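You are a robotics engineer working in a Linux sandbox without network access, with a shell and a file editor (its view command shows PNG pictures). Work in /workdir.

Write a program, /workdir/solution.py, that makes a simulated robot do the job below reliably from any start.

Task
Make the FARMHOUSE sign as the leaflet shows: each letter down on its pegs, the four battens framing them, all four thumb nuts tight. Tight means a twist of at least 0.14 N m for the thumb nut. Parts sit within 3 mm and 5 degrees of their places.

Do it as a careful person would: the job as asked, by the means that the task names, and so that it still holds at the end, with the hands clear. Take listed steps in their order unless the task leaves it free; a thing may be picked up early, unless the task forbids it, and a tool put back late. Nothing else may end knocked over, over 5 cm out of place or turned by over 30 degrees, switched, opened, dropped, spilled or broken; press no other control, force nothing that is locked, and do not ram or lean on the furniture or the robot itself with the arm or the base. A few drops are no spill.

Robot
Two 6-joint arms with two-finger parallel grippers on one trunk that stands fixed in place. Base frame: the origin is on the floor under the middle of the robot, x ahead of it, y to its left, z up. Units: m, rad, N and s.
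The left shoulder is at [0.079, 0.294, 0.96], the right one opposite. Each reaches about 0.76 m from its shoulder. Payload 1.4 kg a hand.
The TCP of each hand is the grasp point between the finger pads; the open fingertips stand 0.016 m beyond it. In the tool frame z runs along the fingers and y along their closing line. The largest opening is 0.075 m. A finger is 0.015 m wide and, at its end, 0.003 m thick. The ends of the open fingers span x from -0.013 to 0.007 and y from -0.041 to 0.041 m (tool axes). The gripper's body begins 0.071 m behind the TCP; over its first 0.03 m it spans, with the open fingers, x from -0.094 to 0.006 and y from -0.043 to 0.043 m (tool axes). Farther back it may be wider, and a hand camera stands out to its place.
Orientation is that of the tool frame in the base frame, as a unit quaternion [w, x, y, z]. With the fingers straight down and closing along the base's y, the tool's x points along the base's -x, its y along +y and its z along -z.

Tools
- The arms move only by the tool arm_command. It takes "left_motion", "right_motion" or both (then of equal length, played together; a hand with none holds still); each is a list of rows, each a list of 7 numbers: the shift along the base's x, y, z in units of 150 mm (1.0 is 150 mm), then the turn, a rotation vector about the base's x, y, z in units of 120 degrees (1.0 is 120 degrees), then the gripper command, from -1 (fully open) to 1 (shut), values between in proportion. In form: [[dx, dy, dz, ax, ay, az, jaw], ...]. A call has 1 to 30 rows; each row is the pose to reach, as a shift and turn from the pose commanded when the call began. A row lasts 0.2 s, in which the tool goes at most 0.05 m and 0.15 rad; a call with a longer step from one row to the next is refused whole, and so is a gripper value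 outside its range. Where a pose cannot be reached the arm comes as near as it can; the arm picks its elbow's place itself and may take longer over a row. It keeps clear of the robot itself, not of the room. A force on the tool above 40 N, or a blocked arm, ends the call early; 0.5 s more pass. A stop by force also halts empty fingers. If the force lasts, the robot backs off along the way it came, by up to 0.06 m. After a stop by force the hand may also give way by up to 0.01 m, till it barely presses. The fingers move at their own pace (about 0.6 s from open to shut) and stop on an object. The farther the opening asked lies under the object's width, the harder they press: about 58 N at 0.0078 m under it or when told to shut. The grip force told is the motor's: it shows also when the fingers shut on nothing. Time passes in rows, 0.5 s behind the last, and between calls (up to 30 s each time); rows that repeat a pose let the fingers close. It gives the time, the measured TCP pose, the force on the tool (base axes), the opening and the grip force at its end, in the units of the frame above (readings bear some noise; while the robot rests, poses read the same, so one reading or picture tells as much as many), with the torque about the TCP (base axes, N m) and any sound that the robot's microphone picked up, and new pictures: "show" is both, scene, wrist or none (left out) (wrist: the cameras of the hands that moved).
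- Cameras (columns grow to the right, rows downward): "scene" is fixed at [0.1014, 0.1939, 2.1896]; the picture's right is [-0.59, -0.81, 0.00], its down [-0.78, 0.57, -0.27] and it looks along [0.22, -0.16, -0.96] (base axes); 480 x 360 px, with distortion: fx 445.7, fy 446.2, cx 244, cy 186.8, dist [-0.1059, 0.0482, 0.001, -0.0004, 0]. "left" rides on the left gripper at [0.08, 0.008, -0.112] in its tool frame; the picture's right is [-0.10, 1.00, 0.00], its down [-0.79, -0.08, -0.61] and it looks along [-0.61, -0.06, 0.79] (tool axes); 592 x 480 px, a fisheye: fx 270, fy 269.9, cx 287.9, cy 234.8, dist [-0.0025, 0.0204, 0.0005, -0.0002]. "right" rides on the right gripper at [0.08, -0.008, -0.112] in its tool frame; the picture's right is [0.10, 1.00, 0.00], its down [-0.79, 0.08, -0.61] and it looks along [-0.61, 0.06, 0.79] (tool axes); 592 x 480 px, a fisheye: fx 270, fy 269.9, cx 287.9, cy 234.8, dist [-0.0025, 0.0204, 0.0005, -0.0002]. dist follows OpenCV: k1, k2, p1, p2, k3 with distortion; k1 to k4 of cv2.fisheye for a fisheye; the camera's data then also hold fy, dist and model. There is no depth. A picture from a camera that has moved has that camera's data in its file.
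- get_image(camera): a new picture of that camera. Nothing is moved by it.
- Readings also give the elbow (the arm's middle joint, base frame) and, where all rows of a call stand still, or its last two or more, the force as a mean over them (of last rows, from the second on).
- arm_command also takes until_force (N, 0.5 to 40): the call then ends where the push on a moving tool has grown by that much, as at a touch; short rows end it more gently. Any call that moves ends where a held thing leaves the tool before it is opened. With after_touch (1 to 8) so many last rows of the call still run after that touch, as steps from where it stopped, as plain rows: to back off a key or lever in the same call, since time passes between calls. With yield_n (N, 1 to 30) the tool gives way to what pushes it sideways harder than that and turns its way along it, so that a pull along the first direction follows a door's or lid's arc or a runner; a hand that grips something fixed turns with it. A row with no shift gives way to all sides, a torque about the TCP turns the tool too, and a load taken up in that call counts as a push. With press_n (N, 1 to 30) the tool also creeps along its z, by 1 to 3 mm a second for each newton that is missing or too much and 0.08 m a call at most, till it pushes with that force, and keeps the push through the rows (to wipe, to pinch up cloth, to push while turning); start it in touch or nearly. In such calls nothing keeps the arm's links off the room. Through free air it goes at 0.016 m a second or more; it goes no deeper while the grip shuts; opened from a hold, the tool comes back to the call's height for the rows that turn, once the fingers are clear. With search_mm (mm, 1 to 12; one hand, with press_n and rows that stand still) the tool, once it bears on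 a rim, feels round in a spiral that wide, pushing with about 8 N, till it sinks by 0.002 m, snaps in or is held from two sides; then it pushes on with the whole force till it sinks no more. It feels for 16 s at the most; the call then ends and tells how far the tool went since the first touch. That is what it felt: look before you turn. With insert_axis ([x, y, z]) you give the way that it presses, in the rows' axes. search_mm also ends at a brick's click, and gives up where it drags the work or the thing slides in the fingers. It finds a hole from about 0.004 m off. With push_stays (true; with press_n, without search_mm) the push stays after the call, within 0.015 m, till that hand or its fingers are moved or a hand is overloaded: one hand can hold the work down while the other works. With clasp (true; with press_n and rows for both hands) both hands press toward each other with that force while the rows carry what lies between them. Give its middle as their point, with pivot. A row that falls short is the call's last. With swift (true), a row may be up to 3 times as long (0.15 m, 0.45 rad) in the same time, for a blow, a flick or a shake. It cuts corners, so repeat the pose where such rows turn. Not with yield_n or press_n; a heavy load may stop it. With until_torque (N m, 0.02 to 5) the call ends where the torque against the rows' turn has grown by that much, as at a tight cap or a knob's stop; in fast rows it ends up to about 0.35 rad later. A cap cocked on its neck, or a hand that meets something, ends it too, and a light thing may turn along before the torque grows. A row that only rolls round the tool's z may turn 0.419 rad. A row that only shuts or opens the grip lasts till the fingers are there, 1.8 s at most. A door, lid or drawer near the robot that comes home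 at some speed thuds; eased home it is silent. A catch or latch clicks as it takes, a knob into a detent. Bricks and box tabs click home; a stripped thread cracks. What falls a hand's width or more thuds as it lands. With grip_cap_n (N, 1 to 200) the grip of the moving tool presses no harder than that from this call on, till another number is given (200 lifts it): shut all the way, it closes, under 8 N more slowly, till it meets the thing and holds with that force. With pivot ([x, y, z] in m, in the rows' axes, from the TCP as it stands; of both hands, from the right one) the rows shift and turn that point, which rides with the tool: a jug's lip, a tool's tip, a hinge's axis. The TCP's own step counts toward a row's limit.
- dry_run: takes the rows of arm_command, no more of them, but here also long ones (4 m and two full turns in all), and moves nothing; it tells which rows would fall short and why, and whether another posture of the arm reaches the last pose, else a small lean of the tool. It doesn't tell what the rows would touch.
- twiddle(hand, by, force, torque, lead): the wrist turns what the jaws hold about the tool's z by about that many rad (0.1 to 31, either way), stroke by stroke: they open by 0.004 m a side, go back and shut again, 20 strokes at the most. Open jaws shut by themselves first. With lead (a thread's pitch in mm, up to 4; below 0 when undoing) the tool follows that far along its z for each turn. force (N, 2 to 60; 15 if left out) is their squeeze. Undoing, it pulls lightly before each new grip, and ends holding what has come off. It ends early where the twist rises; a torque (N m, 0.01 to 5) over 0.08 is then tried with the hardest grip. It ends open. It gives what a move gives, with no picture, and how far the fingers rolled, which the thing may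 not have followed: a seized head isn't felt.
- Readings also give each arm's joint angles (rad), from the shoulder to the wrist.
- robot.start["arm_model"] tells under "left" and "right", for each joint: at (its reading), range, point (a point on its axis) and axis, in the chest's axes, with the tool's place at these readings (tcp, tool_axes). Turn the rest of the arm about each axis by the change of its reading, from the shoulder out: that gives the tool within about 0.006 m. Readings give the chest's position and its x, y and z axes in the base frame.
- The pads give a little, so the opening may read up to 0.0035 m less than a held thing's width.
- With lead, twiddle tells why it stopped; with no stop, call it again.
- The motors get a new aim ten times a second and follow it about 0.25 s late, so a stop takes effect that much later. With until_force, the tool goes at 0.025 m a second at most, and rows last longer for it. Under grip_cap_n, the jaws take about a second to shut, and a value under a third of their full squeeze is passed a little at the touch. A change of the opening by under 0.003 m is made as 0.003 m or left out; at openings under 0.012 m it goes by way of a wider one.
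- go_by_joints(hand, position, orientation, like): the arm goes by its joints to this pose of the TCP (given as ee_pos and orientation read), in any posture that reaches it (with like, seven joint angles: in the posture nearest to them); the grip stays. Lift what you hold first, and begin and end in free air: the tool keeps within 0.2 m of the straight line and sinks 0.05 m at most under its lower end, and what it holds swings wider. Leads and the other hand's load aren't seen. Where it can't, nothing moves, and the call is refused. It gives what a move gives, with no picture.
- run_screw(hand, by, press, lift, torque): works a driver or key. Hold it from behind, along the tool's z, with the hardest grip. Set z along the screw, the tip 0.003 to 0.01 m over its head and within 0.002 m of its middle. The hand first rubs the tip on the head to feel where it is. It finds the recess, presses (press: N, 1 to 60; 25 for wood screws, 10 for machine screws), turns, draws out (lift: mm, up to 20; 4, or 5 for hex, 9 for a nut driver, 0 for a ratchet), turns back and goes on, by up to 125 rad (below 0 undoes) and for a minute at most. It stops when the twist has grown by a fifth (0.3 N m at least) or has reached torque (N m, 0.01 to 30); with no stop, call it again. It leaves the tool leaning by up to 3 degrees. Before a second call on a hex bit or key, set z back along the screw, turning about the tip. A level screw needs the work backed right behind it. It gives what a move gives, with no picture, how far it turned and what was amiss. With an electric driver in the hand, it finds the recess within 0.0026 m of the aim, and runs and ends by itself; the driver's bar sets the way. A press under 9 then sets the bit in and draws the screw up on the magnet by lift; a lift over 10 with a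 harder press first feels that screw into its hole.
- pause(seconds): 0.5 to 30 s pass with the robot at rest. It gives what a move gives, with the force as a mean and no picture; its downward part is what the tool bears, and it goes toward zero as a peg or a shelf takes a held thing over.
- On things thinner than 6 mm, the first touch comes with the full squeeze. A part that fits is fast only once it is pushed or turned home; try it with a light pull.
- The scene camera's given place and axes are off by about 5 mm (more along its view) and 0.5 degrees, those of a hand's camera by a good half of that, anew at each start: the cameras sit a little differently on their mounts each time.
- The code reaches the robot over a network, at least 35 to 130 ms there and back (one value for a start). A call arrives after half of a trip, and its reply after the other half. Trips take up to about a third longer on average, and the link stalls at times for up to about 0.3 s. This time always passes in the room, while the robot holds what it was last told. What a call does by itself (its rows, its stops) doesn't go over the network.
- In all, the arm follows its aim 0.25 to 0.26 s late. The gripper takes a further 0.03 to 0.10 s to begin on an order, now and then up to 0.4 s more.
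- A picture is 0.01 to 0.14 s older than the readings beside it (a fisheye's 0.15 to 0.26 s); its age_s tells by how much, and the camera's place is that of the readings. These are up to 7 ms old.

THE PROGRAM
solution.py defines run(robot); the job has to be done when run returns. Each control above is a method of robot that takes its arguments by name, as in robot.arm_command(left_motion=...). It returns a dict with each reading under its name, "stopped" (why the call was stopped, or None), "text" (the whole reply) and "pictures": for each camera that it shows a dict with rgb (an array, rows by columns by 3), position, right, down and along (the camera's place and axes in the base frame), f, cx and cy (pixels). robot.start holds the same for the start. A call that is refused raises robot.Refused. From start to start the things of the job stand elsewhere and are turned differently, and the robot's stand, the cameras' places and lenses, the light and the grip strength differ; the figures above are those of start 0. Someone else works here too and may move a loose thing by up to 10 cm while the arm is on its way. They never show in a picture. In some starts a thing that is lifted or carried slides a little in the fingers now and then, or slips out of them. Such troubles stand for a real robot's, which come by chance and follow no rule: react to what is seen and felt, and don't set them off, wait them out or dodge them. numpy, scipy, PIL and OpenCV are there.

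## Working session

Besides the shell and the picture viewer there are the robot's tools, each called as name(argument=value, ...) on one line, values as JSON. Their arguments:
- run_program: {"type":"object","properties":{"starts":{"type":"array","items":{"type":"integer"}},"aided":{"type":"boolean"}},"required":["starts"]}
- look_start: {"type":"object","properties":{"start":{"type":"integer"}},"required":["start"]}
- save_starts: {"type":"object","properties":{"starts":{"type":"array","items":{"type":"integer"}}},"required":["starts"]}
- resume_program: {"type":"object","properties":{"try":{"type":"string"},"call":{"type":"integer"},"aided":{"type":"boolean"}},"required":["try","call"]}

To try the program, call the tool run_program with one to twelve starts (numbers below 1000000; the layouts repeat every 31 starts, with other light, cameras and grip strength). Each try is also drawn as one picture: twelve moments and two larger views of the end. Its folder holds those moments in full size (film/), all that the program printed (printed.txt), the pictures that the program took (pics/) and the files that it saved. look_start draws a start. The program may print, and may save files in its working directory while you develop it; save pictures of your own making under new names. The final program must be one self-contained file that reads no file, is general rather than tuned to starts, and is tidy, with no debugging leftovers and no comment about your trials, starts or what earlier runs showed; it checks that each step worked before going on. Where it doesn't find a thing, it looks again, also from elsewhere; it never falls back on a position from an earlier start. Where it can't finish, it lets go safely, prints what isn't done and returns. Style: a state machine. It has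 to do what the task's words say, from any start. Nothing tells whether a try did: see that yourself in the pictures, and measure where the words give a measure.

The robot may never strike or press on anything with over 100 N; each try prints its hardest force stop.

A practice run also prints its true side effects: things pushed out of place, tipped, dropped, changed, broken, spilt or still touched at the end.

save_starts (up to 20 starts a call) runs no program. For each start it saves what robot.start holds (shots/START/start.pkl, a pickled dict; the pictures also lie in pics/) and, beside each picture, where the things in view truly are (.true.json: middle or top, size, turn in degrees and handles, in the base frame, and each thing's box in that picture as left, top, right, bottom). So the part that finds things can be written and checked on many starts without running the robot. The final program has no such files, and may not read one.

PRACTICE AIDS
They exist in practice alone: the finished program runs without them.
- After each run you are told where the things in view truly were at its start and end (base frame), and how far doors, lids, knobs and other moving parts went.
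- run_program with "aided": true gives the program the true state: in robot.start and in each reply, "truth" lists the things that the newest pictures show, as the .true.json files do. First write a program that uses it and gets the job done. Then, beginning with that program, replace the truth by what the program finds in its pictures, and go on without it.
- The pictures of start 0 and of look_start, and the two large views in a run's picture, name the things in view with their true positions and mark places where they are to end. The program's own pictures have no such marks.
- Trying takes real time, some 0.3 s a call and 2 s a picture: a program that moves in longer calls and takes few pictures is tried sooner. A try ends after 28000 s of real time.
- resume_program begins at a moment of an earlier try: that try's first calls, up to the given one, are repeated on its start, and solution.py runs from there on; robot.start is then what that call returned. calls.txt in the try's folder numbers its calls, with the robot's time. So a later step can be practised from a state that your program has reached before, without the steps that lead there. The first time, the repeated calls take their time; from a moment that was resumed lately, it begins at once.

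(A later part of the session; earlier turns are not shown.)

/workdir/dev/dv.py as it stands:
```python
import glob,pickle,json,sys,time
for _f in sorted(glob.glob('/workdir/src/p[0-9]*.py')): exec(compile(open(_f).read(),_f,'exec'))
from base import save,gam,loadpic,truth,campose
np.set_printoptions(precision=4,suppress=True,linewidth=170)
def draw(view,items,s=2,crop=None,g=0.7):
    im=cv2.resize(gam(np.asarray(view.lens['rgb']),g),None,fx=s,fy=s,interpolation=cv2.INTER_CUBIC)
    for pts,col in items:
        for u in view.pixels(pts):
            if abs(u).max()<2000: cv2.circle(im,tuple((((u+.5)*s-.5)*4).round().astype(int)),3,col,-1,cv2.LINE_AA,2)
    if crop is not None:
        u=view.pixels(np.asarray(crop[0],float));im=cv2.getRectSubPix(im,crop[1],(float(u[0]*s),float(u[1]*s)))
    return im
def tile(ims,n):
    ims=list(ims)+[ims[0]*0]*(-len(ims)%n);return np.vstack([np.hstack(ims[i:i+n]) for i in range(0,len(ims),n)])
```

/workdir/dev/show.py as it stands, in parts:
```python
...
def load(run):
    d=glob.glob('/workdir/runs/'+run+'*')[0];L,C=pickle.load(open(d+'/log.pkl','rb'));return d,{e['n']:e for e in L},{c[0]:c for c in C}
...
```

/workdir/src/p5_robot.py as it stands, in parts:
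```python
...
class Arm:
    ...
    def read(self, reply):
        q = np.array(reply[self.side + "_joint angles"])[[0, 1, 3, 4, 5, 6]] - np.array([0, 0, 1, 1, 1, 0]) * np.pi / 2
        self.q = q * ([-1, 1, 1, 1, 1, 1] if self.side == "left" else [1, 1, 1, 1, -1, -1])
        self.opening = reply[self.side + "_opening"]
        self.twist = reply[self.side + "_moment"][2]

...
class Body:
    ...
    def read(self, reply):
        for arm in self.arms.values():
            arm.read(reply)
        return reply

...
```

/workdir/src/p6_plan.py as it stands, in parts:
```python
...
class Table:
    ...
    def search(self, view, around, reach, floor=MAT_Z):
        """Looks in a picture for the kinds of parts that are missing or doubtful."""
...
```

```bash
cd /workdir; cat src/p3_view.py; sed -n '/^class Nut/,$p' src/p2_shapes.py
```

```text
# ---------------------------------------------------------------- pictures

def sample(image, pixels):
    grid = pixels.astype(np.float32).reshape(len(pixels), -1, 2)
    values = cv2.remap(image, grid[..., 0], grid[..., 1], cv2.INTER_CUBIC)
    return values.reshape(pixels.shape[:-1] + image.shape[2:])


class Fit:
    """A pose found in a picture, with the share of its edges that agree and their number."""

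    def __init__(self, pose, share=0.0, count=0, information=None, closeness=0.0):
        self.pose, self.share, self.count, self.information = pose, share, count, information
        self.closeness = closeness

    @property
    def merit(self):
        """Edges that agree, less twice those that do not."""
        return self.count * (3 - 2 / max(self.share, 0.01))


class View:
    """A picture of a hand camera, with the pose of the tool that carries the camera."""

    def __init__(self, picture, tool, mount, opening, gains):
        self.lens = picture
        self.tool, self.mount, self.opening = tool, mount, opening
        self.rgb = cv2.GaussianBlur(np.asarray(picture["rgb"], np.float32), (0, 0), 0.6) * np.float32(gains)
        self.level = cv2.GaussianBlur(self.rgb.mean(2), (0, 0), 1.5) + 15

    @property
    def camera(self):
        return self.tool @ self.mount

    @property
    def eye(self):
        return self.camera[:3, 3]

    def project(self, points):
        """Pixels of points in the camera's frame."""
        k = self.lens["dist"]
        off = np.hypot(points[..., 0], points[..., 1]) + 1e-12
        angle = np.arctan2(off, points[..., 2])
        a2 = angle * angle
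        scale = angle * (1 + a2 * (k[0] + a2 * (k[1] + a2 * (k[2] + a2 * k[3])))) / off
        return np.stack([points[..., 0] * scale * self.lens["f"] + self.lens["cx"],
                         points[..., 1] * scale * self.lens["fy"] + self.lens["cy"]], -1)

    def pixels(self, points):
        return self.project(apply(inverse(self.camera), points))

    def inside(self, pixels, margin=4):
        rows, columns = self.rgb.shape[:2]
        u, v = pixels[..., 0], pixels[..., 1]
        return ((u > margin) & (u < columns - margin) & (v > margin) & (v < rows - margin)
                & (np.hypot(u - self.lens["cx"], v - self.lens["cy"]) < 1.11 * self.lens["f"] - margin))

    def past_fingers(self, points, margin=0.01):
        """Which points, in the tool's frame, the hand does not hide."""
        eye = self.mount[:3, 3]

        def bearing(p):
            d = p - eye
            return np.arctan2(-d[..., 0], d[..., 2]), d[..., 1] / (np.hypot(d[..., 0], d[..., 2]) + 1e-9)

        ahead, across = bearing(points)
        free = ahead < 50 * DEG
        for sign in (1, -1):
            lines = [bearing((line * MM + [0, self.opening / 2, 0]) * [1, sign, 1])
                     for line in (FINGER_BACK, FINGER_PAD, FINGER_BACK * [1, 0, 1])]
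            spans = np.array([np.interp(ahead, *line) for line in lines])
            beyond = np.maximum(sign * points[..., 1], sign * eye[1]) > self.opening / 2 - 2 * MM
            free &= ~(beyond & (ahead > lines[0][0][0] - margin) & (across > spans.min(0) - margin)
                      & (across < spans.max(0) + margin))
        return free

    def shows(self, points, solids=()):
        """Which points lie in the picture, hidden neither by the hand nor by (shape, pose) solids."""
        seen = self.inside(self.pixels(points)) & self.past_fingers(apply(inverse(self.tool), points))
        for shape, pose in solids:
            which = np.flatnonzero(seen)
            start, eye = apply(inverse(pose), points[which]), apply(inverse(pose), self.eye)
            way = unit(eye - start)
            reach = shape.radius + shape.height
            near = norm(np.cross(start, way), axis=1) < reach
            which, start, way = which[near], start[near], way[near]
            rise = np.where(np.abs(way[:, 2]) < 0.2, 0.2, way[:, 2])
            heights = np.linspace(-0.5, 0.5, 9) * shape.height
            along = np.maximum((heights - start[:, 2:]) / rise[:, None], 0)
            seen[which] = shape.gap(start[:, None] + along[..., None] * way[:, None]).min(1) > 1.5 * MM
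        return seen

    def visible_edges(self, edges, pose, solids=()):
        """The edges of a thing at a pose that are in sight; edges is a function of the eye's place."""
        own = edges(apply(inverse(pose), self.eye))
        return own[self.shows(apply(pose, own[:, :3]), solids)]

    def search(self, edges, X, reach):
        """Looks across each edge, at X in the camera's frame, for the step in its channel."""
        points = apply(X, edges[:, :3])
        at = self.project(points)
        along = unit(self.project(points + 1e-4 * edges[:, 3:6] @ X[:3, :3].T) - at)
        across = np.c_[-along[:, 1], along[:, 0]]
        steps = np.arange(-reach - 1.5, reach + 1.6, 0.5)
        lines = at[:, None] + steps[None, :, None] * across[:, None]
        colours = sum(sample(self.rgb, lines + offset * along[:, None]) for offset in (-1, 0, 1)) / 3
        change, steps = colours[:, 4:] - colours[:, :-4], steps[2:-2]
        channels = edges[:, 6].astype(int)
        slope = np.einsum("nsc,nc->ns", change, CHANNELS[channels])
        slope[channels == ANY] = norm(change[channels == ANY] @ ANY_CHANGE.T, axis=2)
        peak = (slope[:, 1:-1] >= slope[:, :-2]) & (slope[:, 1:-1] >= slope[:, 2:])
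        merit = np.where(peak, slope[:, 1:-1], 0) * np.exp(-0.5 * (steps[1:-1] / reach) ** 2)
        best, row = merit.argmax(1) + 1, np.arange(len(edges))
        a, b, c = slope[row, best - 1], slope[row, best], slope[row, best + 1]
        offset = steps[best] + np.clip(0.25 * (a - c) / np.minimum(a - 2 * b + c, -1e-6), -0.5, 0.5)
        found = at + offset[:, None] * across
        contrast = b / np.maximum(sample(self.level, found[:, None])[:, 0], 15)
        weight = np.clip(contrast / 0.12, 0, 1) * (contrast > 0.04) * peak[row, best - 1] * self.inside(found)
        return found, across, weight

    def align(self, edges, X, prior, reaches, start=None):
        """Moves edges from X in the camera's frame onto the picture; prior weighs the move."""
        pose = X if start is None else start
        if len(edges) < 8:
            return Fit(pose, information=np.zeros((6, 6)))
        points = edges[:, :3]
        families = edges[:, 6:7] == np.unique(edges[:, 6])
        swell = np.zeros(families.shape[1])
        stiffness = np.diag(np.r_[np.zeros(6), np.full(len(swell), 4.0)])
        stiffness[:6, :6] = prior
        for reach in reaches:
            found, across, weight = self.search(edges, pose, reach)
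            for step in range(3):
                seen = apply(pose, points)
                at = self.project(seen)
                slopes = np.stack([((self.project(seen + 1e-5 * axis) - at) * across).sum(1) / 1e-5
                                   for axis in pose[:3, :3].T], 1)
                J = np.c_[slopes, np.cross(points, slopes), families]
                error = ((found - at) * across).sum(1) - families @ swell
                spread = max(0.4, 0.35 * reach * 0.65 ** step)
                w = weight / (1 + (error / spread) ** 2) ** 1.5 / max(0.7, spread) ** 2
                H = J.T @ (J * w[:, None])
                d = np.linalg.solve(H + stiffness, J.T @ (w * error) - stiffness @ np.r_[six(inverse(X) @ pose), swell])
                pose, swell = pose @ small(d), swell + d[6:]
        agree = (np.abs(error) < 0.9) & (weight > 0)
        information = H[:6, :6] - H[:6, 6:] @ np.linalg.solve((H + stiffness)[6:, 6:], H[6:, :6])
        return Fit(pose, agree.mean(), int(agree.sum()), information, np.mean(weight / (1 + (error / 0.5) ** 2)))

    def fit(self, edges, pose, spread, reaches, solids=(), start=None):
        """Fits edges near a pose; spread is its doubt, in its own axes."""
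        to_camera = inverse(self.camera)
        prior = np.diag(1 / np.square(spread))
        fit = Fit(pose if start is None else start)
        for part in (reaches[:-2], reaches[-2:]):
            if len(part):
                shown = self.visible_edges(edges, fit.pose, solids)
                fit = self.align(shown, to_camera @ pose, prior, part, to_camera @ fit.pose)
                fit.pose = self.camera @ fit.pose
        return fit

    def from_above(self, xs, ys, z):
        """The picture laid onto a level grid, and where that grid is in sight."""
        x, y = np.meshgrid(xs, ys)
        points = np.stack([x, y, np.full_like(x, z)], -1)
        pixels = self.pixels(points)
        seen = self.inside(pixels) & self.past_fingers(apply(inverse(self.tool), points), 0.02)
        return sample(self.rgb, pixels), seen


class Nut(Shape):
    """A thumb nut: two round bodies, the knob and the collar. It can lie at each of the TILTS."""

    # Radius and height as they show: against a bright ground, black looks smaller than it is.
    PROFILE = [(3, -8.4), (6.9, -8.4), (6.9, -3.7), (10.5, -3.7), (10.5, 5), (8.3, 8), (4, 8.5)]
    TILTS = np.array([0, 54, 90, 122, 180]) * DEG
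    WIDTH = 21 * MM

    def __init__(self):
        super().__init__("thumb nut", "nut", [arc(0, 0, 11, 0, 360, 16)[:-1]], 18.0, [(0, 0)], [])
        self.rings = [at_height(arc(0, 0, radius, 0, 360, 24)[:-1], z) for radius, z in self.PROFILE]
        self.bodies = [np.vstack(self.rings[3:]), np.vstack(self.rings[1:3])]
        self.rim = np.vstack(self.bodies)[::2] * 1.06 * MM
        self.bore = edges_along(self.rings[0][::-2], LIGHT, 1.0, 0.0)

    def edges(self, eye):
        """The outline against what lies behind, and the bore if that shows."""
        ahead = unit(eye)
        right = unit(np.cross([0.36, 0.48, 0.8] if abs(ahead[2]) < 0.3 else [1, 0, 0], ahead))
        plane = np.array([right, np.cross(ahead, right)])

        def on_plane(points):
            return np.float32((points - eye) @ plane.T / ((eye - points) @ ahead)[:, None] * norm(eye) / MM)

        hulls = [body[cv2.convexHull(on_plane(body * MM), returnPoints=False)[:, 0]] for body in self.bodies]
        rows = [self.bore] if ahead[2] < -0.5 else []
        for own, other in (hulls, hulls[::-1]):
            edges, cover = edges_along(own, LIGHT, 1.5, 0.0), on_plane(other * MM)
            rows.append(edges[[cv2.pointPolygonTest(cover, at.tolist(), True) < -0.3 for at in on_plane(edges[:, :3])]])
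        return np.vstack(rows)


NUT = Nut()


def floor_at(point):
    """The height of the board, the mat or the table under a point."""
    for solid, place, height in ((BOARD, np.eye(4), 0.0), (MAT, MAT_PLACE, MAT_Z)):
        if (np.abs(point[:2] - place[:2, 3]) < solid.outline.max(0) + 3 * MM).all():
            return height
    return TABLE_Z


def lying(shape, R, point, way=UP):
    """The pose, turned by R, in which a part touches its floor, on a line through a point."""
    def at(floor):
        return point + way * (floor - (shape.rim @ R[2]).min() - point[2]) / way[2]

    return frame(R, at(floor_at(at(MAT_Z))))


def resting(shape, pose, eye=None):
    """The pose in which a part lies squarely on its floor, if it nearly does; it keeps its line of sight."""
    centre, tilt = pose[:3, 3], tilt_of(pose)
    stable = NUT.TILTS[np.abs(NUT.TILTS - tilt).argmin()] if shape is NUT else 0.0
    R = turn(unit(np.cross(UP, pose[:3, 2])) * (stable - tilt)) @ pose[:3, :3]
    rest = lying(shape, R, centre, UP if eye is None else eye - centre)
    return pose if abs(rest[2, 3] - centre[2]) > 13 * MM or (shape is not NUT and tilt > 4 * DEG) else rest


def post_edges(feet, radius, low, high, channel, eye):
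    """The two sides of upright round posts, as they show from the eye."""
    rows = []
    for foot in feet:
        toward = unit((eye - foot) * [1, 1, 0])
        across = np.cross(UP, toward)
        for z in np.arange(low, high, 2 * MM):
            for sign in (1, -1):
                rows.append(np.r_[foot + sign * radius * across + z * UP, sign * UP, channel])
    return np.array(rows)


# One finger in the tool's frame, with the jaws shut: the outer edge on the camera's side, and the
# far edge of its pad.
FINGER_BACK = np.array([(6.5, 2.0, 15.6), (6.5, 2.9, 12), (6.5, 4.9, 0), (6.5, 7, -12), (6.5, 12.9, -26),
                        (6.5, 18.2, -38), (6.5, 24, -56)])
FINGER_PAD = np.array([(4.5, 0, 16), (-4.5, 0, 16), (-8.5, 0, 13), (-21.5, 0.4, -0.5), (-35.5, 1.3, -16),
                       (-52, 2.2, -34)])


def finger_edges(opening):
    rows = []
    for sign in (1, -1):
        for line, way in ((FINGER_BACK[:-1], -sign), (FINGER_PAD[:-1], sign)):
            line = (line + [0, opening / MM / 2, 0]) * [1, sign, 1]
            rows.append(edges_along(line[::way], LIGHT, 1.5, 0.3, closed=False))
    return np.vstack(rows)


def nominal_mount(side):
    """The hand camera in the tool's frame."""
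    s = 1 if side == "left" else -1
    u, _, v = np.linalg.svd(np.array([[-0.0985 * s, 0.995, 0], [-0.787, -0.078 * s, -0.612],
                                      [-0.609, -0.060 * s, 0.791]]).T)
    return frame(u @ v, (0.08, 0.008 * s, -0.1113))
```

```bash
cd /workdir/dev; cat > en4.py <<'EOF'
import re,sys,glob
for d in sorted(glob.glob('/workdir/runs/%s_*'%sys.argv[1])):
    L=open(d+'/trace.txt').read().split('\n');o=[]
    for i,l in enumerate(L):
        if l.startswith('grip'): o.append('\n  ')
        if l.startswith('engage'):
            mv=re.search(r'\(.*,(.*)\) F\[.*, (.*)\]',L[i+1]);f=re.search(r'\((.*)\)',L[i+3]);nx=[x.split()[0] for x in L[i+1:i+12] if x and x[0]!=' '][:2]
            o.append('%s%s[%s %s F%s]'%('*OK*' if nx==['start_thread','run_down'] else '?st' if nx[0]=='start_thread' else '',L[i+2].split()[2] if o[-1]=='\n  ' else '',f and f.group(1),mv and mv.group(1),mv and mv.group(2)))
    print(d[-11:],re.sub(r'(\n   )+','\n   ',' '.join(o)))
EOF
python3 en4.py 028
```

```text
028_start10 
   l[0.1,-1.9,7.7 -2.3 F3.7] [-0.4,-0.5,11.8 2.1 F7.9] [-0.0,-1.7,8.2 -2.3 F5.7] [1.6,0.7,11.8 1.8 F9.2] [-0.2,-1.4,8.4 -1.8 F3.8] [1.6,0.9,11.5 1.3 F8.5] [-0.7,1.7,10.0 -0.0 F6.8] [-0.6,-1.9,8.9 -1.0 F4.8] 
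   r[-0.4,-0.4,9.4 -0.5 F5.1] [0.5,-1.7,9.0 -1.0 F5.4] [0.6,0.4,11.5 1.2 F8.3] [0.7,-1.2,8.1 -2.1 F5.4] [-0.7,0.4,11.7 1.1 F8.6] ?st[1.3,-1.9,6.3 -3.5 F1.6] [0.5,2.1,10.2 0.2 F7.4] [-0.5,-1.9,9.0 -1.8 F5.4] 
   l[-0.6,-1.2,7.9 -2.2 F4.2] [-0.6,1.3,11.4 1.6 F8.6] [-0.7,-1.3,9.0 -0.8 F4.5] [0.5,2.5,11.0 1.0 F8.2] [-1.3,-1.2,9.5 -0.9 F4.9] ?st[1.3,-2.1,6.3 -3.1 F3.5] [-0.2,2.4,10.4 0.2 F8.1] [0.1,-2.0,8.3 -2.1 F4.9] 
   *OK*l[0.7,-1.4,5.3 -4.9 F4.9] 
   *OK*r[1.3,-1.6,5.9 -4.3 F5.9] 
   r[-0.4,-1.8,8.4 -2.3 F5.5] [0.2,0.2,11.0 0.4 F7.1] [-0.1,-2.1,8.7 -1.9 F3.6] [1.7,1.1,11.2 0.3 F8.0] [-1.7,-0.3,9.8 -0.1 F5.9] [0.0,-1.5,8.8 -1.8 F4.0] [0.1,1.8,11.2 0.5 F9.1] [-0.6,-1.9,9.5 -0.9 F4.1] 
   r[-0.4,-2.3,8.3 -2.0 F4.0] [0.2,1.3,10.9 -0.2 F7.4] [-0.2,-1.7,9.0 -1.4 F4.5] [1.3,1.9,11.1 0.8 F6.9] [-1.3,0.1,10.2 -0.9 F6.0] *OK*[1.0,-2.2,6.8 -3.2 F2.1]
028_start13 
   l[0.2,-1.7,8.7 -0.9 F5.1] [0.8,1.3,11.6 2.6 F7.7] *OK*[1.0,-2.2,5.9 -3.9 F6.0] 
   *OK*l[1.2,-2.1,6.4 -3.9 F6.4]
028_start14 
   r[-0.2,-0.5,11.3 1.1 F8.7] [0.2,-1.9,8.8 -1.0 F4.9] [0.4,0.1,10.8 1.0 F8.4] [0.4,2.1,10.0 0.8 F6.7] [-1.5,-0.1,10.4 0.2 F6.2] *OK*[1.3,-2.1,5.8 -3.7 F4.8] 
   *OK*l[1.2,-2.4,6.5 -3.5 F3.5] 
   *OK*r[1.0,-1.3,7.0 -4.6 F4.8] 
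   
  
028_start16 
   *OK*l[1.0,-2.1,5.9 -3.5 F4.9] 
   *OK*r[1.0,-1.7,6.6 -4.7 F4.6] 
   *OK*r[1.2,-1.7,5.9 -3.8 F5.9]
028_start17 
   *OK*r[1.3,-2.0,5.8 -5.3 F4.5] 
   l[0.6,4.1,9.5 -0.5 F7.8] [0.3,3.6,10.0 0.6 F7.1] [-0.5,2.4,14.1 3.7 F9.6] [0.3,1.0,10.1 -0.1 F7.7] *OK*[1.0,-2.0,5.8 -4.4 F6.4] 
   *OK*l[1.2,-2.1,5.9 -4.6 F7.0] 
   ?str[1.0,-1.5,5.5 -3.9 F6.3] ?st[1.1,-1.7,5.7 -4.4 F5.9] ?st[1.2,-1.4,5.8 -5.6 F6.0] ?st[1.1,-1.8,5.9 -5.0 F4.9] [-0.2,-2.2,8.9 -1.6 F4.7] ?st[1.9,-2.6,7.1 -4.0 F6.1] [0.3,2.2,11.4 0.6 F7.3] [-0.4,-2.3,8.9 -2.0 F6.3] 
   ?str[0.9,-1.6,5.5 -4.7 F5.1] ?st[1.0,-1.3,5.6 -5.1 F6.6] ?st[0.9,-1.6,5.7 -4.6 F6.5] [-0.1,0.5,10.0 -0.9 F7.1] [-0.1,-1.8,8.5 -1.8 F5.5] [1.3,1.2,11.5 0.7 F7.2] ?st[1.2,-1.6,5.8 -5.3 F4.6] ?st[1.1,-1.5,5.7 -4.5 F6.6]
/028_start2 
   r[0.2,-2.3,7.6 -2.3 F3.0] [-0.1,0.0,10.6 0.8 F8.3] [0.7,-2.5,8.9 -1.3 F5.6] [-0.3,1.3,11.1 1.4 F8.7] [-0.7,-0.2,10.2 -0.5 F6.7] [0.4,-2.2,8.4 -2.4 F5.5] [-0.6,2.5,11.3 0.7 F7.6] [-1.1,-1.1,10.1 0.2 F6.5] 
   ?str[-0.1,-1.8,7.2 -3.1 F4.4] [-0.7,-6.4,6.7 -3.4 F3.2] [-1.3,-6.3,6.3 -3.7 F2.7] ?st[-0.6,1.3,4.9 -4.5 F2.1] [-1.1,-4.4,5.7 -4.3 F1.7] ?st[0.5,-3.8,6.4 -3.7 F2.3] ?st[0.9,-1.6,5.6 -4.5 F1.8] [-0.2,-5.3,5.7 -4.4 F1.2]
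028_start21 
   l[-0.2,-1.9,8.2 -1.4 F3.9] [0.5,0.7,11.7 0.7 F7.5] [-0.1,-2.7,8.7 -1.9 F5.8] [0.6,2.6,11.3 0.4 F7.3] [-0.7,-1.9,8.8 -1.8 F4.4] [1.2,0.8,11.2 0.8 F8.5] [-0.3,0.2,9.4 -1.3 F4.4] [0.6,-1.5,8.7 -1.5 F5.6] 
   *OK*l[0.4,-1.8,7.3 -3.8 F3.9] 
   r[-0.8,-1.3,8.0 -1.9 F4.0] [-0.9,-0.0,10.6 0.5 F6.3] [0.7,-1.3,9.3 -0.8 F5.5] [0.7,1.3,10.9 1.0 F6.9] [-1.8,-0.0,9.8 -0.5 F7.6] [0.2,0.8,10.0 -0.3 F6.7] [0.2,1.8,10.2 -0.6 F6.6] [-1.2,-0.7,9.8 -0.1 F6.9] 
   ?str[-0.2,-1.3,7.4 -3.0 F3.8] ?st[1.0,-2.3,5.9 -3.9 F1.7] *OK*[0.8,-2.3,5.9 -4.3 F2.1] 
   *OK*l[0.8,-1.7,5.5 -4.5 F6.5]
028_start23 
   *OK*r[-0.1,-0.4,7.4 -3.4 F5.3] 
   *OK*l[0.6,-1.7,5.4 -4.5 F5.8] 
   ?stl[1.0,-1.9,5.8 -4.6 F6.8] *OK*[1.0,-1.9,5.7 -5.3 F5.4]
028_start27 
   r[-0.3,-2.1,8.3 -2.6 F5.2] [0.1,1.1,11.1 0.0 F7.5] [-1.5,-0.4,10.0 -1.0 F6.8] [0.9,1.8,10.0 -0.5 F7.0] [-0.6,0.5,9.8 -0.5 F6.0] *OK*[1.2,-2.1,6.0 -4.4 F5.6] 
   *OK*l[0.6,-1.8,5.5 -4.8 F5.5] 
   r[0.4,1.5,10.6 -0.3 F7.2] [-0.4,0.7,10.0 -0.7 F7.6] [-0.1,1.2,9.8 -1.1 F7.8] [1.1,-0.0,10.1 -0.8 F6.8] [-1.6,-0.1,10.0 -1.3 F7.0] [2.0,-0.1,10.1 -1.2 F8.2] [-0.6,1.2,9.9 -0.7 F8.4] [-0.5,-0.2,10.1 -0.5 F7.0] 
   r[1.3,-0.6,10.7 -0.6 F6.6] [0.2,1.4,9.7 -2.5 F6.1] [0.4,-0.6,10.3 -0.9 F5.3] [0.7,2.1,9.9 -1.3 F6.6] [-0.3,-1.8,9.9 -1.1 F7.0] [1.0,0.8,10.1 -0.7 F5.9] [-0.9,2.6,10.1 -0.7 F7.4] [-0.9,-1.1,10.0 -1.2 F7.0] 
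   *OK*r[1.3,-1.5,6.0 -4.2 F5.9] 
   *OK*l[0.8,-1.7,5.6 -4.9 F5.5]
/028_start5 
   l[-0.5,-2.1,8.3 -2.0 F6.3] [-0.4,0.6,11.3 0.4 F6.7] *OK*[0.8,-2.0,5.8 -4.6 F7.3] 
   *OK*r[0.9,-1.5,5.2 -5.6 F4.4]
/028_start8 
   *OK*r[1.0,-1.5,5.2 -4.6 F5.3] 
   l[0.2,-1.3,8.3 -1.1 F5.5] [0.8,1.8,11.7 0.3 F6.9] [-0.2,-1.9,8.5 -1.7 F6.4] [0.7,1.0,11.4 1.3 F7.5] [0.2,-1.4,8.3 -2.3 F4.7] [1.9,-3.6,7.6 -2.8 F6.1] [-0.5,3.1,10.2 -0.6 F5.8] [0.5,1.7,13.9 3.3 F9.3] 
   l[2.1,2.6,11.8 1.1 F8.7] [1.6,2.2,13.9 3.3 F9.0] [0.1,-1.1,8.2 -2.6 F5.5] [0.1,0.0,11.6 0.9 F8.1] [-1.5,0.4,10.1 -1.0 F7.1] *OK*[0.9,-2.0,5.8 -4.1 F5.6] 
   l[0.7,-0.5,9.2 -1.7 F6.9] [0.2,-0.2,11.3 -0.3 F7.4] *OK*[1.1,-1.8,5.8 -5.2 F5.2]
/028_start9 
   *OK*r[1.1,-1.8,5.6 -5.2 F6.8] 
   
  
```

```bash
cd /workdir/dev; grep -n -A7 '^start_thread' ../runs/028_start17/trace.txt | grep -v 'see\|fit' | cut -c1-120 | head -70; cat > st1.py <<'EOF'
import re,sys,glob,pickle
import numpy as np
for d in sorted(glob.glob('/workdir/runs/%s_*'%sys.argv[1])):
    L=open(d+'/trace.txt').read().split('\n');LOG,calls=pickle.load(open(d+'/log.pkl','rb'));C={c[0]:c for c in calls};o=[]
    for i,l in enumerate(L):
        if l.startswith('start_thread'):
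            n=int(l.split()[1]);nx=[x.split()[0] for x in L[i+1:i+12] if x and x[0]!=' '][0]
            side='left' if 'left_motion' in C[n+1][2] else 'right'
            a=C[n-1][3];b=C[n+1][3];c=C[n+2][3]
            o.append('%s%s d%.0f dz%.1f up%.1f F%.0f (%.2f,%.2f)'%('OK ' if nx=='run_down' else 'NO ',side[0],np.degrees(b[side+'_joint angles'][6]-a[side+'_joint angles'][6]),1e3*(b[side+'_ee_pos'][2]-a[side+'_ee_pos'][2]),1e3*(c[side+'_ee_pos'][2]-b[side+'_ee_pos'][2]),c[side+'_force'][2],*a[side+'_ee_pos'][:2]))
    print(d[-11:],' | '.join(o))
EOF
python3 st1.py 028
```

```text
113:start_thread 146 t245 rt528 
114-    move 148 (-1.5,-0.4,2.4) F[5.7, -0.6, -1.3]
115-    move 149 (-0.2,-1.7,-5.6) F[0.3, 0.7, -7.2]
116-    move 150 (-0.0,0.0,0.7) F[-0.6, 1.2, 3.4]
117-run_down 150 t254 rt566 
118-choose 153 t264 rt588 
119-choose_nut 153 t264 rt588 
120-vet 153 t264 rt588 
--
195:start_thread 217 t330 rt807 
196-    move 219 (-0.4,-0.2,2.7) F[-6.5, 1.5, 4.2]
197-    move 220 (-0.5,-1.0,-6.3) F[0.1, -0.3, -6.0]
198-    move 221 (0.5,0.3,0.8) F[6.2, 0.2, -4.6]
199-run_down 221 t339 rt847 
200-choose 224 t349 rt866 
201-choose_nut 224 t349 rt866 
202-inspect 224 t349 rt866 
--
308:start_thread 349 t556 rt1226 
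309-    move 351 (-1.5,1.7,3.8) F[5.1, 0.4, -3.4]
310-    move 352 (-0.3,-1.1,-6.9) F[-0.4, 1.5, -6.2]
311-    move 353 (0.3,1.4,0.7) F[7.6, -0.1, -4.0]
312-run_down 353 t566 rt1259 
313-choose 356 t576 rt1280 
314-choose_nut 356 t576 rt1280 
315-inspect 356 t576 rt1280 
--
398:start_thread 444 t718 rt1540 
399-    move 446 (-1.5,0.9,2.0) F[3.8, 1.2, -2.7]
400-    move 447 (0.4,1.9,0.1) F[-5.3, 1.9, -6.5]
401-    move 448 (-0.3,2.1,-4.8) F[-0.8, 1.4, -6.5]
402-    move 450 (1.8,-1.1,-2.1) F[8.3, -1.2, -2.6]
403-retry 450 t734 rt1613 
404-align 451 t736 rt1615 
--
417:start_thread 460 t742 rt1637 
418-    move 462 (1.6,-1.7,2.8) F[6.6, 0.9, -1.9]
419-    move 463 (0.3,2.8,-1.0) F[-3.6, -0.2, -5.9]
420-    move 464 (-0.0,3.7,-2.2) F[-3.8, 1.0, -6.0]
421-    move 466 (-1.9,-4.5,-3.5) F[5.2, -0.4, -2.0]
422-retry 466 t758 rt1704 
423-align 467 t760 rt1707 
--
434:start_thread 474 t765 rt1727 
435-    move 476 (5.3,-4.6,1.9) F[-9.8, 0.4, 4.9]
436-    move 477 (1.6,6.4,1.6) F[-4.0, 0.4, -5.1]
437-    move 478 (0.5,4.8,-0.4) F[-3.7, 0.7, -6.6]
438-    move 480 (1.0,-1.5,-1.7) F[7.8, -1.2, -1.8]
439-retry 480 t781 rt1800 
440-align 481 t782 rt1801 
--
453:start_thread 490 t789 rt1823 
454-    move 492 (6.9,-0.7,2.5) F[-10.6, -0.5, 5.2]
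455-    move 493 (-2.2,6.9,3.3) F[-3.1, 0.5, -4.8]
456-    move 494 (-0.7,4.2,-0.6) F[-3.1, 0.4, -5.6]
457-    move 496 (-0.6,0.5,-2.2) F[0.7, -0.7, -2.8]
458-retry 496 t805 rt1877 
459-align 497 t806 rt1879 
--
486:start_thread 516 t822 rt1920 
487-    move 518 (1.8,-0.9,3.0) F[7.3, 0.2, -0.9]
488-    move 519 (0.3,2.6,-2.8) F[-2.3, 0.6, -6.7]
489-    move 520 (-0.7,3.5,-2.2) F[-2.3, 0.9, -7.0]
490-    move 522 (3.8,-3.2,-10.5) F[10.8, -1.7, -6.2]
491-retry 522 t838 rt1967 
492-align 523 t839 rt1971 
--
556:start_thread 582 t924 rt2108 
557-    move 584 (0.5,1.4,3.2) F[7.9, 0.1, -1.6]
558-    move 585 (-0.2,2.2,-0.5) F[-3.5, 1.2, -6.7]
028_start10 NO r d142 dz-0.7 up0.3 F-1 (0.31,-0.43) | NO l d-140 dz-1.5 up-0.1 F-1 (0.31,0.17) | OK l d-139 dz-0.5 up-0.1 F-1 (0.31,0.17) | OK r d137 dz1.0 up0.1 F0 (0.42,-0.43) | OK r d142 dz-0.8 up-0.2 F-2 (0.30,-0.43)
028_start13 OK l d-141 dz-0.7 up-0.1 F-1 (0.41,0.11) | OK l d0 dz1.2 up0.7 F-4 (0.53,0.11)
028_start14 OK r d142 dz-1.8 up0.1 F3 (0.35,-0.33) | OK l d-134 dz-1.8 up0.0 F-1 (0.36,0.25) | OK r d139 dz-0.7 up0.0 F-1 (0.47,-0.32)
028_start16 OK l d-135 dz2.6 up-0.1 F-1 (0.41,0.20) | OK r d138 dz1.0 up0.1 F-2 (0.41,-0.38) | OK r d128 dz2.3 up0.0 F-3 (0.52,-0.37)
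028_start17 OK r d138 dz1.1 up0.0 F-1 (0.41,-0.32) | OK l d-136 dz0.7 up0.0 F4 (0.40,0.26) | OK l d-133 dz2.2 up0.0 F-3 (0.52,0.25) | NO r d128 dz1.8 up-0.2 F-3 (0.52,-0.32) | NO r d135 dz1.9 up0.0 F-2 (0.52,-0.33) | NO r d135 dz-0.7 up0.0 F5 (0.51,-0.33) | NO r d136 dz-0.5 up0.0 F5 (0.51,-0.33) | NO r d135 dz1.6 up-0.1 F-1 (0.51,-0.33) | NO r d128 dz1.7 up0.0 F-2 (0.51,-0.34) | NO r d137 dz1.5 up0.0 F-4 (0.51,-0.34) | NO r d136 dz1.4 up0.0 F-1 (0.51,-0.34) | NO r d129 dz1.6 up0.0 F-2 (0.51,-0.34) | NO r d135 dz1.6 up0.0 F-1 (0.51,-0.34)
/028_start2 NO r d133 dz-2.2 up0.3 F-3 (0.36,-0.37) | NO r d133 dz-2.2 up0.0 F-5 (0.36,-0.37) | NO r d134 dz-2.8 up0.6 F-5 (0.36,-0.37) | NO r d133 dz-1.7 up-0.1 F-4 (0.36,-0.37)
028_start21 OK l d-138 dz-1.4 up0.0 F-5 (0.36,0.26) | NO r d142 dz-1.8 up-0.1 F-3 (0.36,-0.32) | NO r d142 dz-0.7 up0.0 F-2 (0.35,-0.32) | OK r d142 dz-0.5 up0.0 F-2 (0.36,-0.32) | OK l d-136 dz1.4 up0.5 F-2 (0.47,0.26)
028_start23 OK r d131 dz-0.8 up-0.1 F-3 (0.46,-0.27) | OK l d-136 dz0.5 up0.0 F4 (0.46,0.31) | NO l d-129 dz3.4 up0.1 F-3 (0.57,0.30) | OK l d-129 dz3.6 up0.1 F-2 (0.57,0.31)
028_start27 OK r d129 dz1.6 up-0.1 F-1 (0.41,-0.38) | OK l d-131 dz0.0 up0.1 F-0 (0.41,0.21) | OK r d142 dz3.0 up-0.1 F-3 (0.52,-0.38) | OK l d-147 dz1.0 up0.0 F-1 (0.52,0.21)
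/028_start5 OK l d-135 dz1.6 up0.0 F-2 (0.46,0.31) | OK r d135 dz0.4 up0.0 F-1 (0.46,-0.27)
/028_start8 OK r d134 dz0.3 up-0.1 F-2 (0.41,-0.42) | OK l d-137 dz1.8 up0.0 F-0 (0.41,0.15) | OK l d-134 dz3.3 up0.1 F-2 (0.52,0.15)
/028_start9 OK r d142 dz0.4 up-0.1 F-1 (0.46,-0.32)
```

```bash
cd /workdir; grep -n -m3 -B22 -A8 '^!!' runs/028_start13/trace.txt | cut -c1-140 | head -60; echo ======; sed -n '/^drag/,$p' runs/028_start16/trace.txt | head -60 | cut -c1-140
```

```text
63-    move 83 (1.2,1.3,2.6) F[-3.0, 1.4, 7.7]
64-  see 84 l 0.95/385 (-0.6,-0.3,-0.2) o20.7
65-    fit thumb nut 1.00/20 (0.8,1.3,11.6) tilt0.4
66-retry 84 t149 rt320 
67-align 85 t150 rt325 
68-  see 86 l 0.92/386 (-0.2,-0.6,-0.1) o20.7
69-    fit thumb nut 1.00/18 (-0.5,1.3,16.4) tilt0.2
70-  see 88 l 0.93/392 (0.1,-0.1,0.3) o20.7
71-    fit thumb nut 1.00/18 (0.6,2.8,17.1) tilt0.3
72-  see 90 l 0.94/384 (0.4,-0.1,0.2) o20.7
73-    fit thumb nut 1.00/18 (-0.2,2.1,13.0) tilt0.1
74-  see 92 l 0.94/386 (-0.0,-0.2,-0.0) o20.7
75-    fit thumb nut 1.00/18 (0.7,0.7,13.0) tilt0.5
76-engage 92 t154 rt345 
77-    move 93 (0.6,-0.5,-3.9) F[-1.1, -0.4, 6.0]
78-  see 94 l 0.93/365 (0.3,-1.2,-0.1) o20.7
79-    fit thumb nut 1.00/18 (1.0,-2.2,5.9) tilt1.3
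80-start_thread 94 t157 rt355 
81-    move 96 (-0.9,0.3,2.6) F[5.8, -2.3, -1.0]
82-    move 97 (-1.4,-0.7,-5.8) F[-0.4, 0.6, -6.1]
83-    move 98 (0.1,0.3,0.6) F[6.6, -3.6, -4.8]
84-run_down 98 t166 rt403 
85:!! Trouble the move ended early: out of reach 99
86-PRINT run_down: the move ended early: out of reach
87-recover 99 t168 rt408 
88-let_go 99 t168 rt408 
89-choose 104 t174 rt421 
90-choose_nut 104 t174 rt421 
91-inspect 104 t174 rt421 
92-  see 107 l 0.58/710 (-1.9,-2.9,0.7) o37.0
93-    ways a67 (-352,100,-1) c0.80 0.00 -0.21@0 -0.19@260 -0.19@180 -0.13
--
128-  see 146 l 1.00/60 (-0.6,-0.7,0.3) o37.2
129-    fit thumb nut 1.00/61 (-1.0,1.0,0.1) tilt0.3
130-  see 148 l 1.00/22 (-0.6,-1.1,0.0) o37.2
131-    fit thumb nut 0.90/53 (-0.4,0.8,0.5) tilt0.5
132-grip 150 t242 rt545 
133-carry 153 t247 rt565 
134-  see 154 l 1.00/31 (-0.4,-0.2,0.3) o20.6
135-    fit thumb nut 1.00/18 (-0.7,0.5,-0.0) tilt1.1
136-align 156 t254 rt580 
137-  see 157 l 0.94/215 (-1.0,-4.8,0.1) o20.6
138-    fit thumb nut 1.00/18 (-3.2,-6.7,16.5) tilt0.7
139-  see 159 l 0.91/201 (-1.8,-4.5,0.5) o20.6
140-    fit thumb nut 1.00/18 (-0.0,1.4,16.1) tilt0.2
141-engage 159 t256 rt586 
142-    move 160 (0.5,-0.8,-3.9) F[-7.8, 3.1, 6.4]
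143-  see 161 l 0.91/190 (0.4,-3.5,0.9) o20.6
144-    fit thumb nut 1.00/18 (1.2,-2.1,6.4) tilt0.8
145-start_thread 161 t259 rt596 
146-    move 162 (0.6,-3.4,3.5) F[9.5, -2.5, -2.3]
147-    move 163 (0.0,0.1,-6.4) F[10.2, -3.6, -4.3]
148-    move 164 (0.3,0.9,1.1) F[6.0, -1.2, -2.5]
149-run_down 164 t263 rt615 
150:!! Trouble the move ended early: out of reach 165
151-PRINT run_down: the move ended early: out of reach
152-recover 165 t265 rt618 
153-let_go 165 t265 rt618 
154:!! Trouble the move ended early: out of reach 166
155-PRINT let_go: the move ended early: out of reach
======
drag 195 t329 rt772 
    move 197 (0.0,-0.4,2.3) F[7.6, -1.7, 0.8]
    move 199 (6.5,-0.4,-3.6) F[0.5, -0.2, 2.0]
  see 201 l 0.00/0 (0.0,0.0,-0.0) o0.0
    fit thumb nut 0.98/56 (-0.4,2.7,-0.3) tilt0.2
    move 202 (2.4,-0.8,-0.5) F[-12.4, 2.3, 2.7]
    move 203 (-1.3,2.5,2.9) F[11.6, -2.9, -3.4]
    move 204 (0.0,1.4,2.0) F[12.7, -2.0, -3.5]
  see 205 l 0.00/0 (0.0,0.0,-0.0) o0.0
    fit thumb nut 1.00/51 (0.1,2.9,0.0) tilt0.3
    move 206 (1.8,-1.4,0.2) F[-14.8, 2.9, 3.3]
    move 207 (0.3,2.7,7.1) F[-14.4, 2.2, 4.4]
    move 208 (0.7,-0.7,-4.6) F[10.4, -2.6, -4.9]
    move 209 (-0.7,-0.5,-2.3) F[7.7, -1.8, -4.6]
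choose 209 t359 rt805 
seek 209 t359 rt805 
  see 212 l 0.93/14 (0.2,0.9,0.2) o0.0
choose 212 t365 rt814 
choose_nut 212 t365 rt814 
drag 212 t365 rt816 
    move 214 (1.1,-0.8,-0.3) F[-1.0, -0.6, 2.8]
  see 216 l 0.00/0 (0.0,0.0,-0.0) o0.0
    fit thumb nut 1.00/59 (-3.4,-1.2,-0.2) tilt0.2
    move 217 (1.5,0.6,4.4) F[0.6, -0.6, 2.8]
    move 218 (1.1,-0.0,0.2) F[-11.3, 0.5, 3.3]
  see 219 l 0.00/0 (0.0,0.0,-0.0) o0.0
    fit thumb nut 1.00/51 (0.4,0.0,-0.4) tilt0.3
    move 220 (-0.3,1.2,2.1) F[-12.6, 1.3, 3.9]
    move 221 (-0.4,2.9,7.2) F[-14.1, 1.3, 4.7]
    move 222 (1.7,-0.0,-3.7) F[7.9, -1.6, -4.4]
    move 223 (-0.8,-1.2,-3.3) F[9.3, -2.2, -4.6]
choose 223 t387 rt844 
seek 223 t387 rt844 
  see 226 l 0.92/24 (0.1,0.5,0.1) o0.0
choose 226 t393 rt851 
choose_nut 226 t393 rt851 
drag 226 t393 rt853 
    move 228 (-1.1,-1.1,0.1) F[0.7, -0.5, 3.0]
  see 230 l 0.00/0 (0.0,0.0,-0.0) o0.0
    fit thumb nut 1.00/57 (-2.2,-1.7,-0.4) tilt0.2
    move 231 (1.1,0.3,1.2) F[1.1, -1.5, 3.5]
  see 232 l 0.00/0 (0.0,0.0,-0.0) o0.0
    fit thumb nut 1.00/51 (-0.5,-0.6,-0.6) tilt0.3
    move 233 (-0.0,0.4,2.1) F[-1.8, -0.4, 2.9]
    move 234 (0.7,4.6,7.5) F[-12.3, 1.5, 4.6]
    move 235 (2.2,-0.8,-4.1) F[8.7, -1.2, -5.0]
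    move 236 (-2.1,-1.8,-4.8) F[7.8, -2.1, -5.3]
choose 236 t413 rt881 
seek 236 t413 rt881 
  see 239 l 0.97/30 (-0.2,0.7,0.1) o0.0
choose 239 t419 rt890 
choose_nut 239 t419 rt890 
drag 239 t419 rt892 
    move 241 (1.8,-0.4,-0.4) F[-1.6, -0.7, 2.6]
  see 243 l 0.00/0 (0.0,0.0,-0.0) o0.0
    fit thumb nut 1.00/57 (-2.3,-1.9,-0.5) tilt0.2
    move 244 (0.1,0.8,2.7) F[-0.8, -0.9, 3.9]
    move 245 (0.2,1.3,1.5) F[0.0, -1.1, 3.1]
  see 246 l 0.00/0 (0.0,0.0,-0.0) o0.0
    fit thumb nut 1.00/51 (-0.7,-0.8,-0.5) tilt0.2
```

```bash
cd /workdir; cat dev/show.py dev/tx.py dev/j1.py; sed -n '/^run_down/,$p' runs/028_start9/trace.txt | grep -v '^choose\|^vet\|^carry\|^release\|^check\|move' | head -70 | cut -c1-140
```

```text
from dv import *
from harness import SH,mm
def load(run):
    d=glob.glob('/workdir/runs/'+run+'*')[0];L,C=pickle.load(open(d+'/log.pkl','rb'));return d,{e['n']:e for e in L},{c[0]:c for c in C}
def view(run,n,cache={}):
    if run not in cache:
        d,L,C=load(run);fs=sorted(f for f in glob.glob(d+'/pics/*.png') if not os.path.basename(f).startswith('000'));fs.sort(key=lambda f:int(os.path.basename(f).split('_')[0]))
        ns=[k for k,c in sorted(C.items()) if c[1]=='get_image'];cache[run]=(d,L,dict(zip(ns,fs[-len(ns):])))
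    d,L,F=cache[run];e=L[n];c=loadpic(F[n]);v=View(c,e['tool'],e['mount'],e['opening'],np.ones(3) if e['gains'] is None else e['gains']);return v,e
import os
def overlay(run,n,s=3,size=(480,400),at=(0,0,0.0),dots=True,g=0.7):
    v,e=view(run,n);it=[]
    for name,p0,p in e['fits'][-1:] if dots==1 else e['fits'] if dots else []:
        sh=SH[name];P=p if p is not None else p0
        ed=v.visible_edges(sh.close_edges,P);it.append((apply(P,ed[:,:3]),(0,255,0) if p is not None else (255,0,0)))
    im=draw(v,it,s,(apply(v.tool,np.array(at)),size) if size else None,g);cv2.putText(im,str(n),(5,20),0,.7,(255,255,0),2);return im
if __name__=='__main__':
    ims=[];s=3;size=(480,400);dots=1;run=None;at=(0,0,0.);cols=4;g=.7
    for a in sys.argv[1:]:
        if '=' in a: exec(a)
        elif '_' in a: run=a
        else: ims.append(overlay(run,int(a),s,size,at,dots,g))
    save('o',tile(ims,min(cols,len(ims))))
from show import *
from j1 import job
d,L,C=load(sys.argv[1])
for n in map(int,sys.argv[2:]):
    if n not in C: print(n,'missing');continue
    c=C[n];r=c[3];print(n,c[1],{k:(len(v) if isinstance(v,list) else v) for k,v in c[2].items()})
    for s in SIDES:
        if s+'_motion' in c[2]: print('  ',s,r.get(s+'_ee_pos'),r.get(s+'_joint angles'),r.get(s+'_elbow'),r.get(s+'_force'),'last row',np.array(c[2][s+'_motion'][-1]))
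    print('  ',[l for l in r['text'].split('\n') if 'short' in l or 'stop' in l])
from dv import *
from harness import loads,mm
def job(run,n=None):
    d=glob.glob('/workdir/runs/'+run+'*')[0];C=pickle.load(open(d+'/ck.pkl','rb'));n=n or max(C);return loads(C[n][3])
if __name__=='__main__':
  for r in('019_start0','019_start2','019_start8','019_start3','019_start5'):
    j=job(r);print(r)
    for p in j.table.open_parts():
        print(' ',p.shape.name,p.pose is not None and (mm(p.pose[:3,3]),yaw_of(p.pose)/DEG,tilt_of(p.pose)/DEG),p.failures)
        if p.pose is None: continue
        pk=list(j.planner.picks(p,p.pose));print('   picks',[[(a.side[0],len(o),round(o[0][0],1),round(o[0][1].lean/DEG)) for a,o in x.items()] for x in pk])
        for x in pk[:1]:
            for goal,pl in j.planner.goals(p.shape):
                print('   put',mm(goal[:3,3]),[(a.side[0],min(j.planner.put_cost(a,p,goal,h.tool,h.width) for c,h in o),min(pose_cost(a,goal@h.tool) for c,h in o)) for a,o in x.items()])
    print('  nuts',[mm(p.pose[:3,3],0) for p in j.table.parts if p.shape is NUT and p.pose is not None])
run_down 136 t248 rt526 
inspect 139 t259 rt551 
  see 142 r 0.00/0 (0.0,0.0,-0.0) o37.2
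    ways a68 (422,30,-1) c0.79 0.00 -0.19@40 -0.17@140 -0.14@200 -0.08
  see 145 r 0.93/211 (-0.7,1.3,-0.5) o37.2
    ways a67 (422,30,-1) c0.78 0.00 -0.35@80 -0.31@320 -0.22@280 -0.15
approach 149 t271 rt574 thumb nut stop cost6.1 at(421,30,-1) yaw0 tilt0 right w21 o37 p24 l-0 to(372,55,-1) tilt0
  see 152 r 0.81/39 (-1.3,2.1,-1.0) o37.2
    fit thumb nut 1.00/52 (0.6,0.4,0.2) tilt0.2
  see 154 r 0.96/45 (-1.1,2.3,-1.6) o37.2
    fit thumb nut 0.98/51 (-0.6,0.2,0.2) tilt0.4
grip 156 t285 rt591 
  see 160 r 0.98/49 (-1.5,1.8,-1.7) o20.8
    fit thumb nut 0.78/18 (-2.3,-2.3,0.0) tilt0.5
lay_down 161 t294 rt619 
  see 162 r 0.90/234 (0.5,-0.0,-0.5) o20.8
    fit thumb nut 0.96/23 (-0.5,-2.2,3.6) tilt0.6
  see 164 r 0.90/224 (-0.2,0.9,-0.1) o20.8
    fit thumb nut 1.00/24 (-0.1,0.5,3.4) tilt0.2
inspect 168 t301 rt648 
  see 171 r 0.85/53 (-0.2,0.5,0.3) o36.7
    ways a69 (372,55,-1) c0.69 0.00 -0.23@60 -0.19@260 -0.10@200 -0.06
  see 175 r 0.91/196 (0.9,0.9,0.4) o36.7
    ways a68 (372,55,-1) c0.83 0.00 -0.37@80 -0.43@300 -0.25@260 -0.20
approach 179 t315 rt674 thumb nut stop cost6.1 at(373,57,-1) yaw0 tilt0 right w21 o37 p24 l-0 to(372,55,-1) tilt0
  see 182 r 0.85/192 (0.4,-0.2,-0.9) o36.7
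    fit thumb nut 1.00/52 (-0.1,0.3,0.3) tilt0.2
  see 184 r 0.86/180 (0.1,0.3,-0.4) o36.7
    fit thumb nut 0.98/52 (0.1,-0.2,0.0) tilt0.4
grip 185 t326 rt688 
  see 189 r 0.85/187 (-1.5,-0.3,-1.1) o20.6
    fit thumb nut 0.91/20 (-0.0,-1.1,0.0) tilt0.7
lay_down 190 t334 rt718 
  see 191 r 0.90/246 (0.1,0.4,-0.4) o20.6
    fit thumb nut 1.00/22 (0.7,-1.2,9.1) tilt0.4
  see 193 r 0.87/223 (-0.4,0.1,-0.2) o20.6
    fit thumb nut 1.00/23 (0.6,2.0,8.0) tilt0.4
inspect 197 t342 rt744 
  see 200 r 0.91/59 (-0.0,-0.5,-0.0) o36.5
    ways a69 (372,55,-1) c0.77 0.00 -0.25@60 -0.24@80 -0.15@200 -0.10
  see 204 r 0.88/197 (0.3,0.6,0.3) o36.5
    ways a68 (372,55,-1) c0.82 0.00 -0.37@100 -0.34@320 -0.20@260 -0.19
approach 208 t356 rt767 thumb nut stop cost6.1 at(372,56,-1) yaw-0 tilt0 right w21 o37 p24 l-0 to(372,55,-1) tilt0
  see 211 r 0.83/156 (0.6,-0.3,-0.6) o36.5
    fit thumb nut 1.00/53 (0.1,0.1,0.3) tilt0.2
  see 213 r 0.87/150 (0.2,0.2,0.3) o36.5
    fit thumb nut 1.00/53 (-0.1,-0.1,-0.1) tilt0.3
grip 215 t368 rt782 
  see 219 r 0.86/163 (-2.2,-0.8,-0.7) o20.6
    fit thumb nut 0.74/17 (-0.1,-1.5,0.0) tilt0.8
lay_down 220 t375 rt813 
  see 221 r 0.91/243 (-0.0,0.1,-0.4) o20.6
    fit thumb nut 1.00/23 (1.8,-1.9,7.1) tilt0.3
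  see 223 r 0.91/240 (-0.0,0.5,0.5) o20.6
    fit thumb nut 1.00/23 (-0.7,0.4,5.0) tilt0.1
inspect 227 t383 rt841 
  see 230 r 0.91/58 (0.3,-0.1,0.6) o36.5
    ways a69 (372,55,-1) c0.70 0.00 -0.24@200 -0.20@140 -0.12@200 -0.02
  see 234 r 0.87/192 (0.6,0.7,0.3) o36.5
    ways a68 (372,55,-1) c0.80 0.00 -0.32@100 -0.34@280 -0.17@280 -0.16
approach 238 t397 rt864 thumb nut stop cost6.1 at(371,57,-1) yaw0 tilt0 right w21 o37 p24 l0 to(372,55,-1) tilt0
  see 241 r 0.88/155 (-0.1,0.2,-0.0) o36.5
    fit thumb nut 0.98/52 (0.1,-0.4,0.4) tilt0.2
  see 243 r 0.87/142 (0.4,-0.5,-0.4) o36.5
    fit thumb nut 1.00/53 (-0.1,-0.5,0.4) tilt0.4
grip 244 t408 rt876 
  see 248 r 0.87/160 (-0.5,0.2,0.5) o20.6
    fit thumb nut 0.91/20 (0.3,0.9,-0.0) tilt0.6
lay_down 249 t416 rt902 
  see 250 r 0.89/236 (0.2,-0.3,-0.3) o20.6
```

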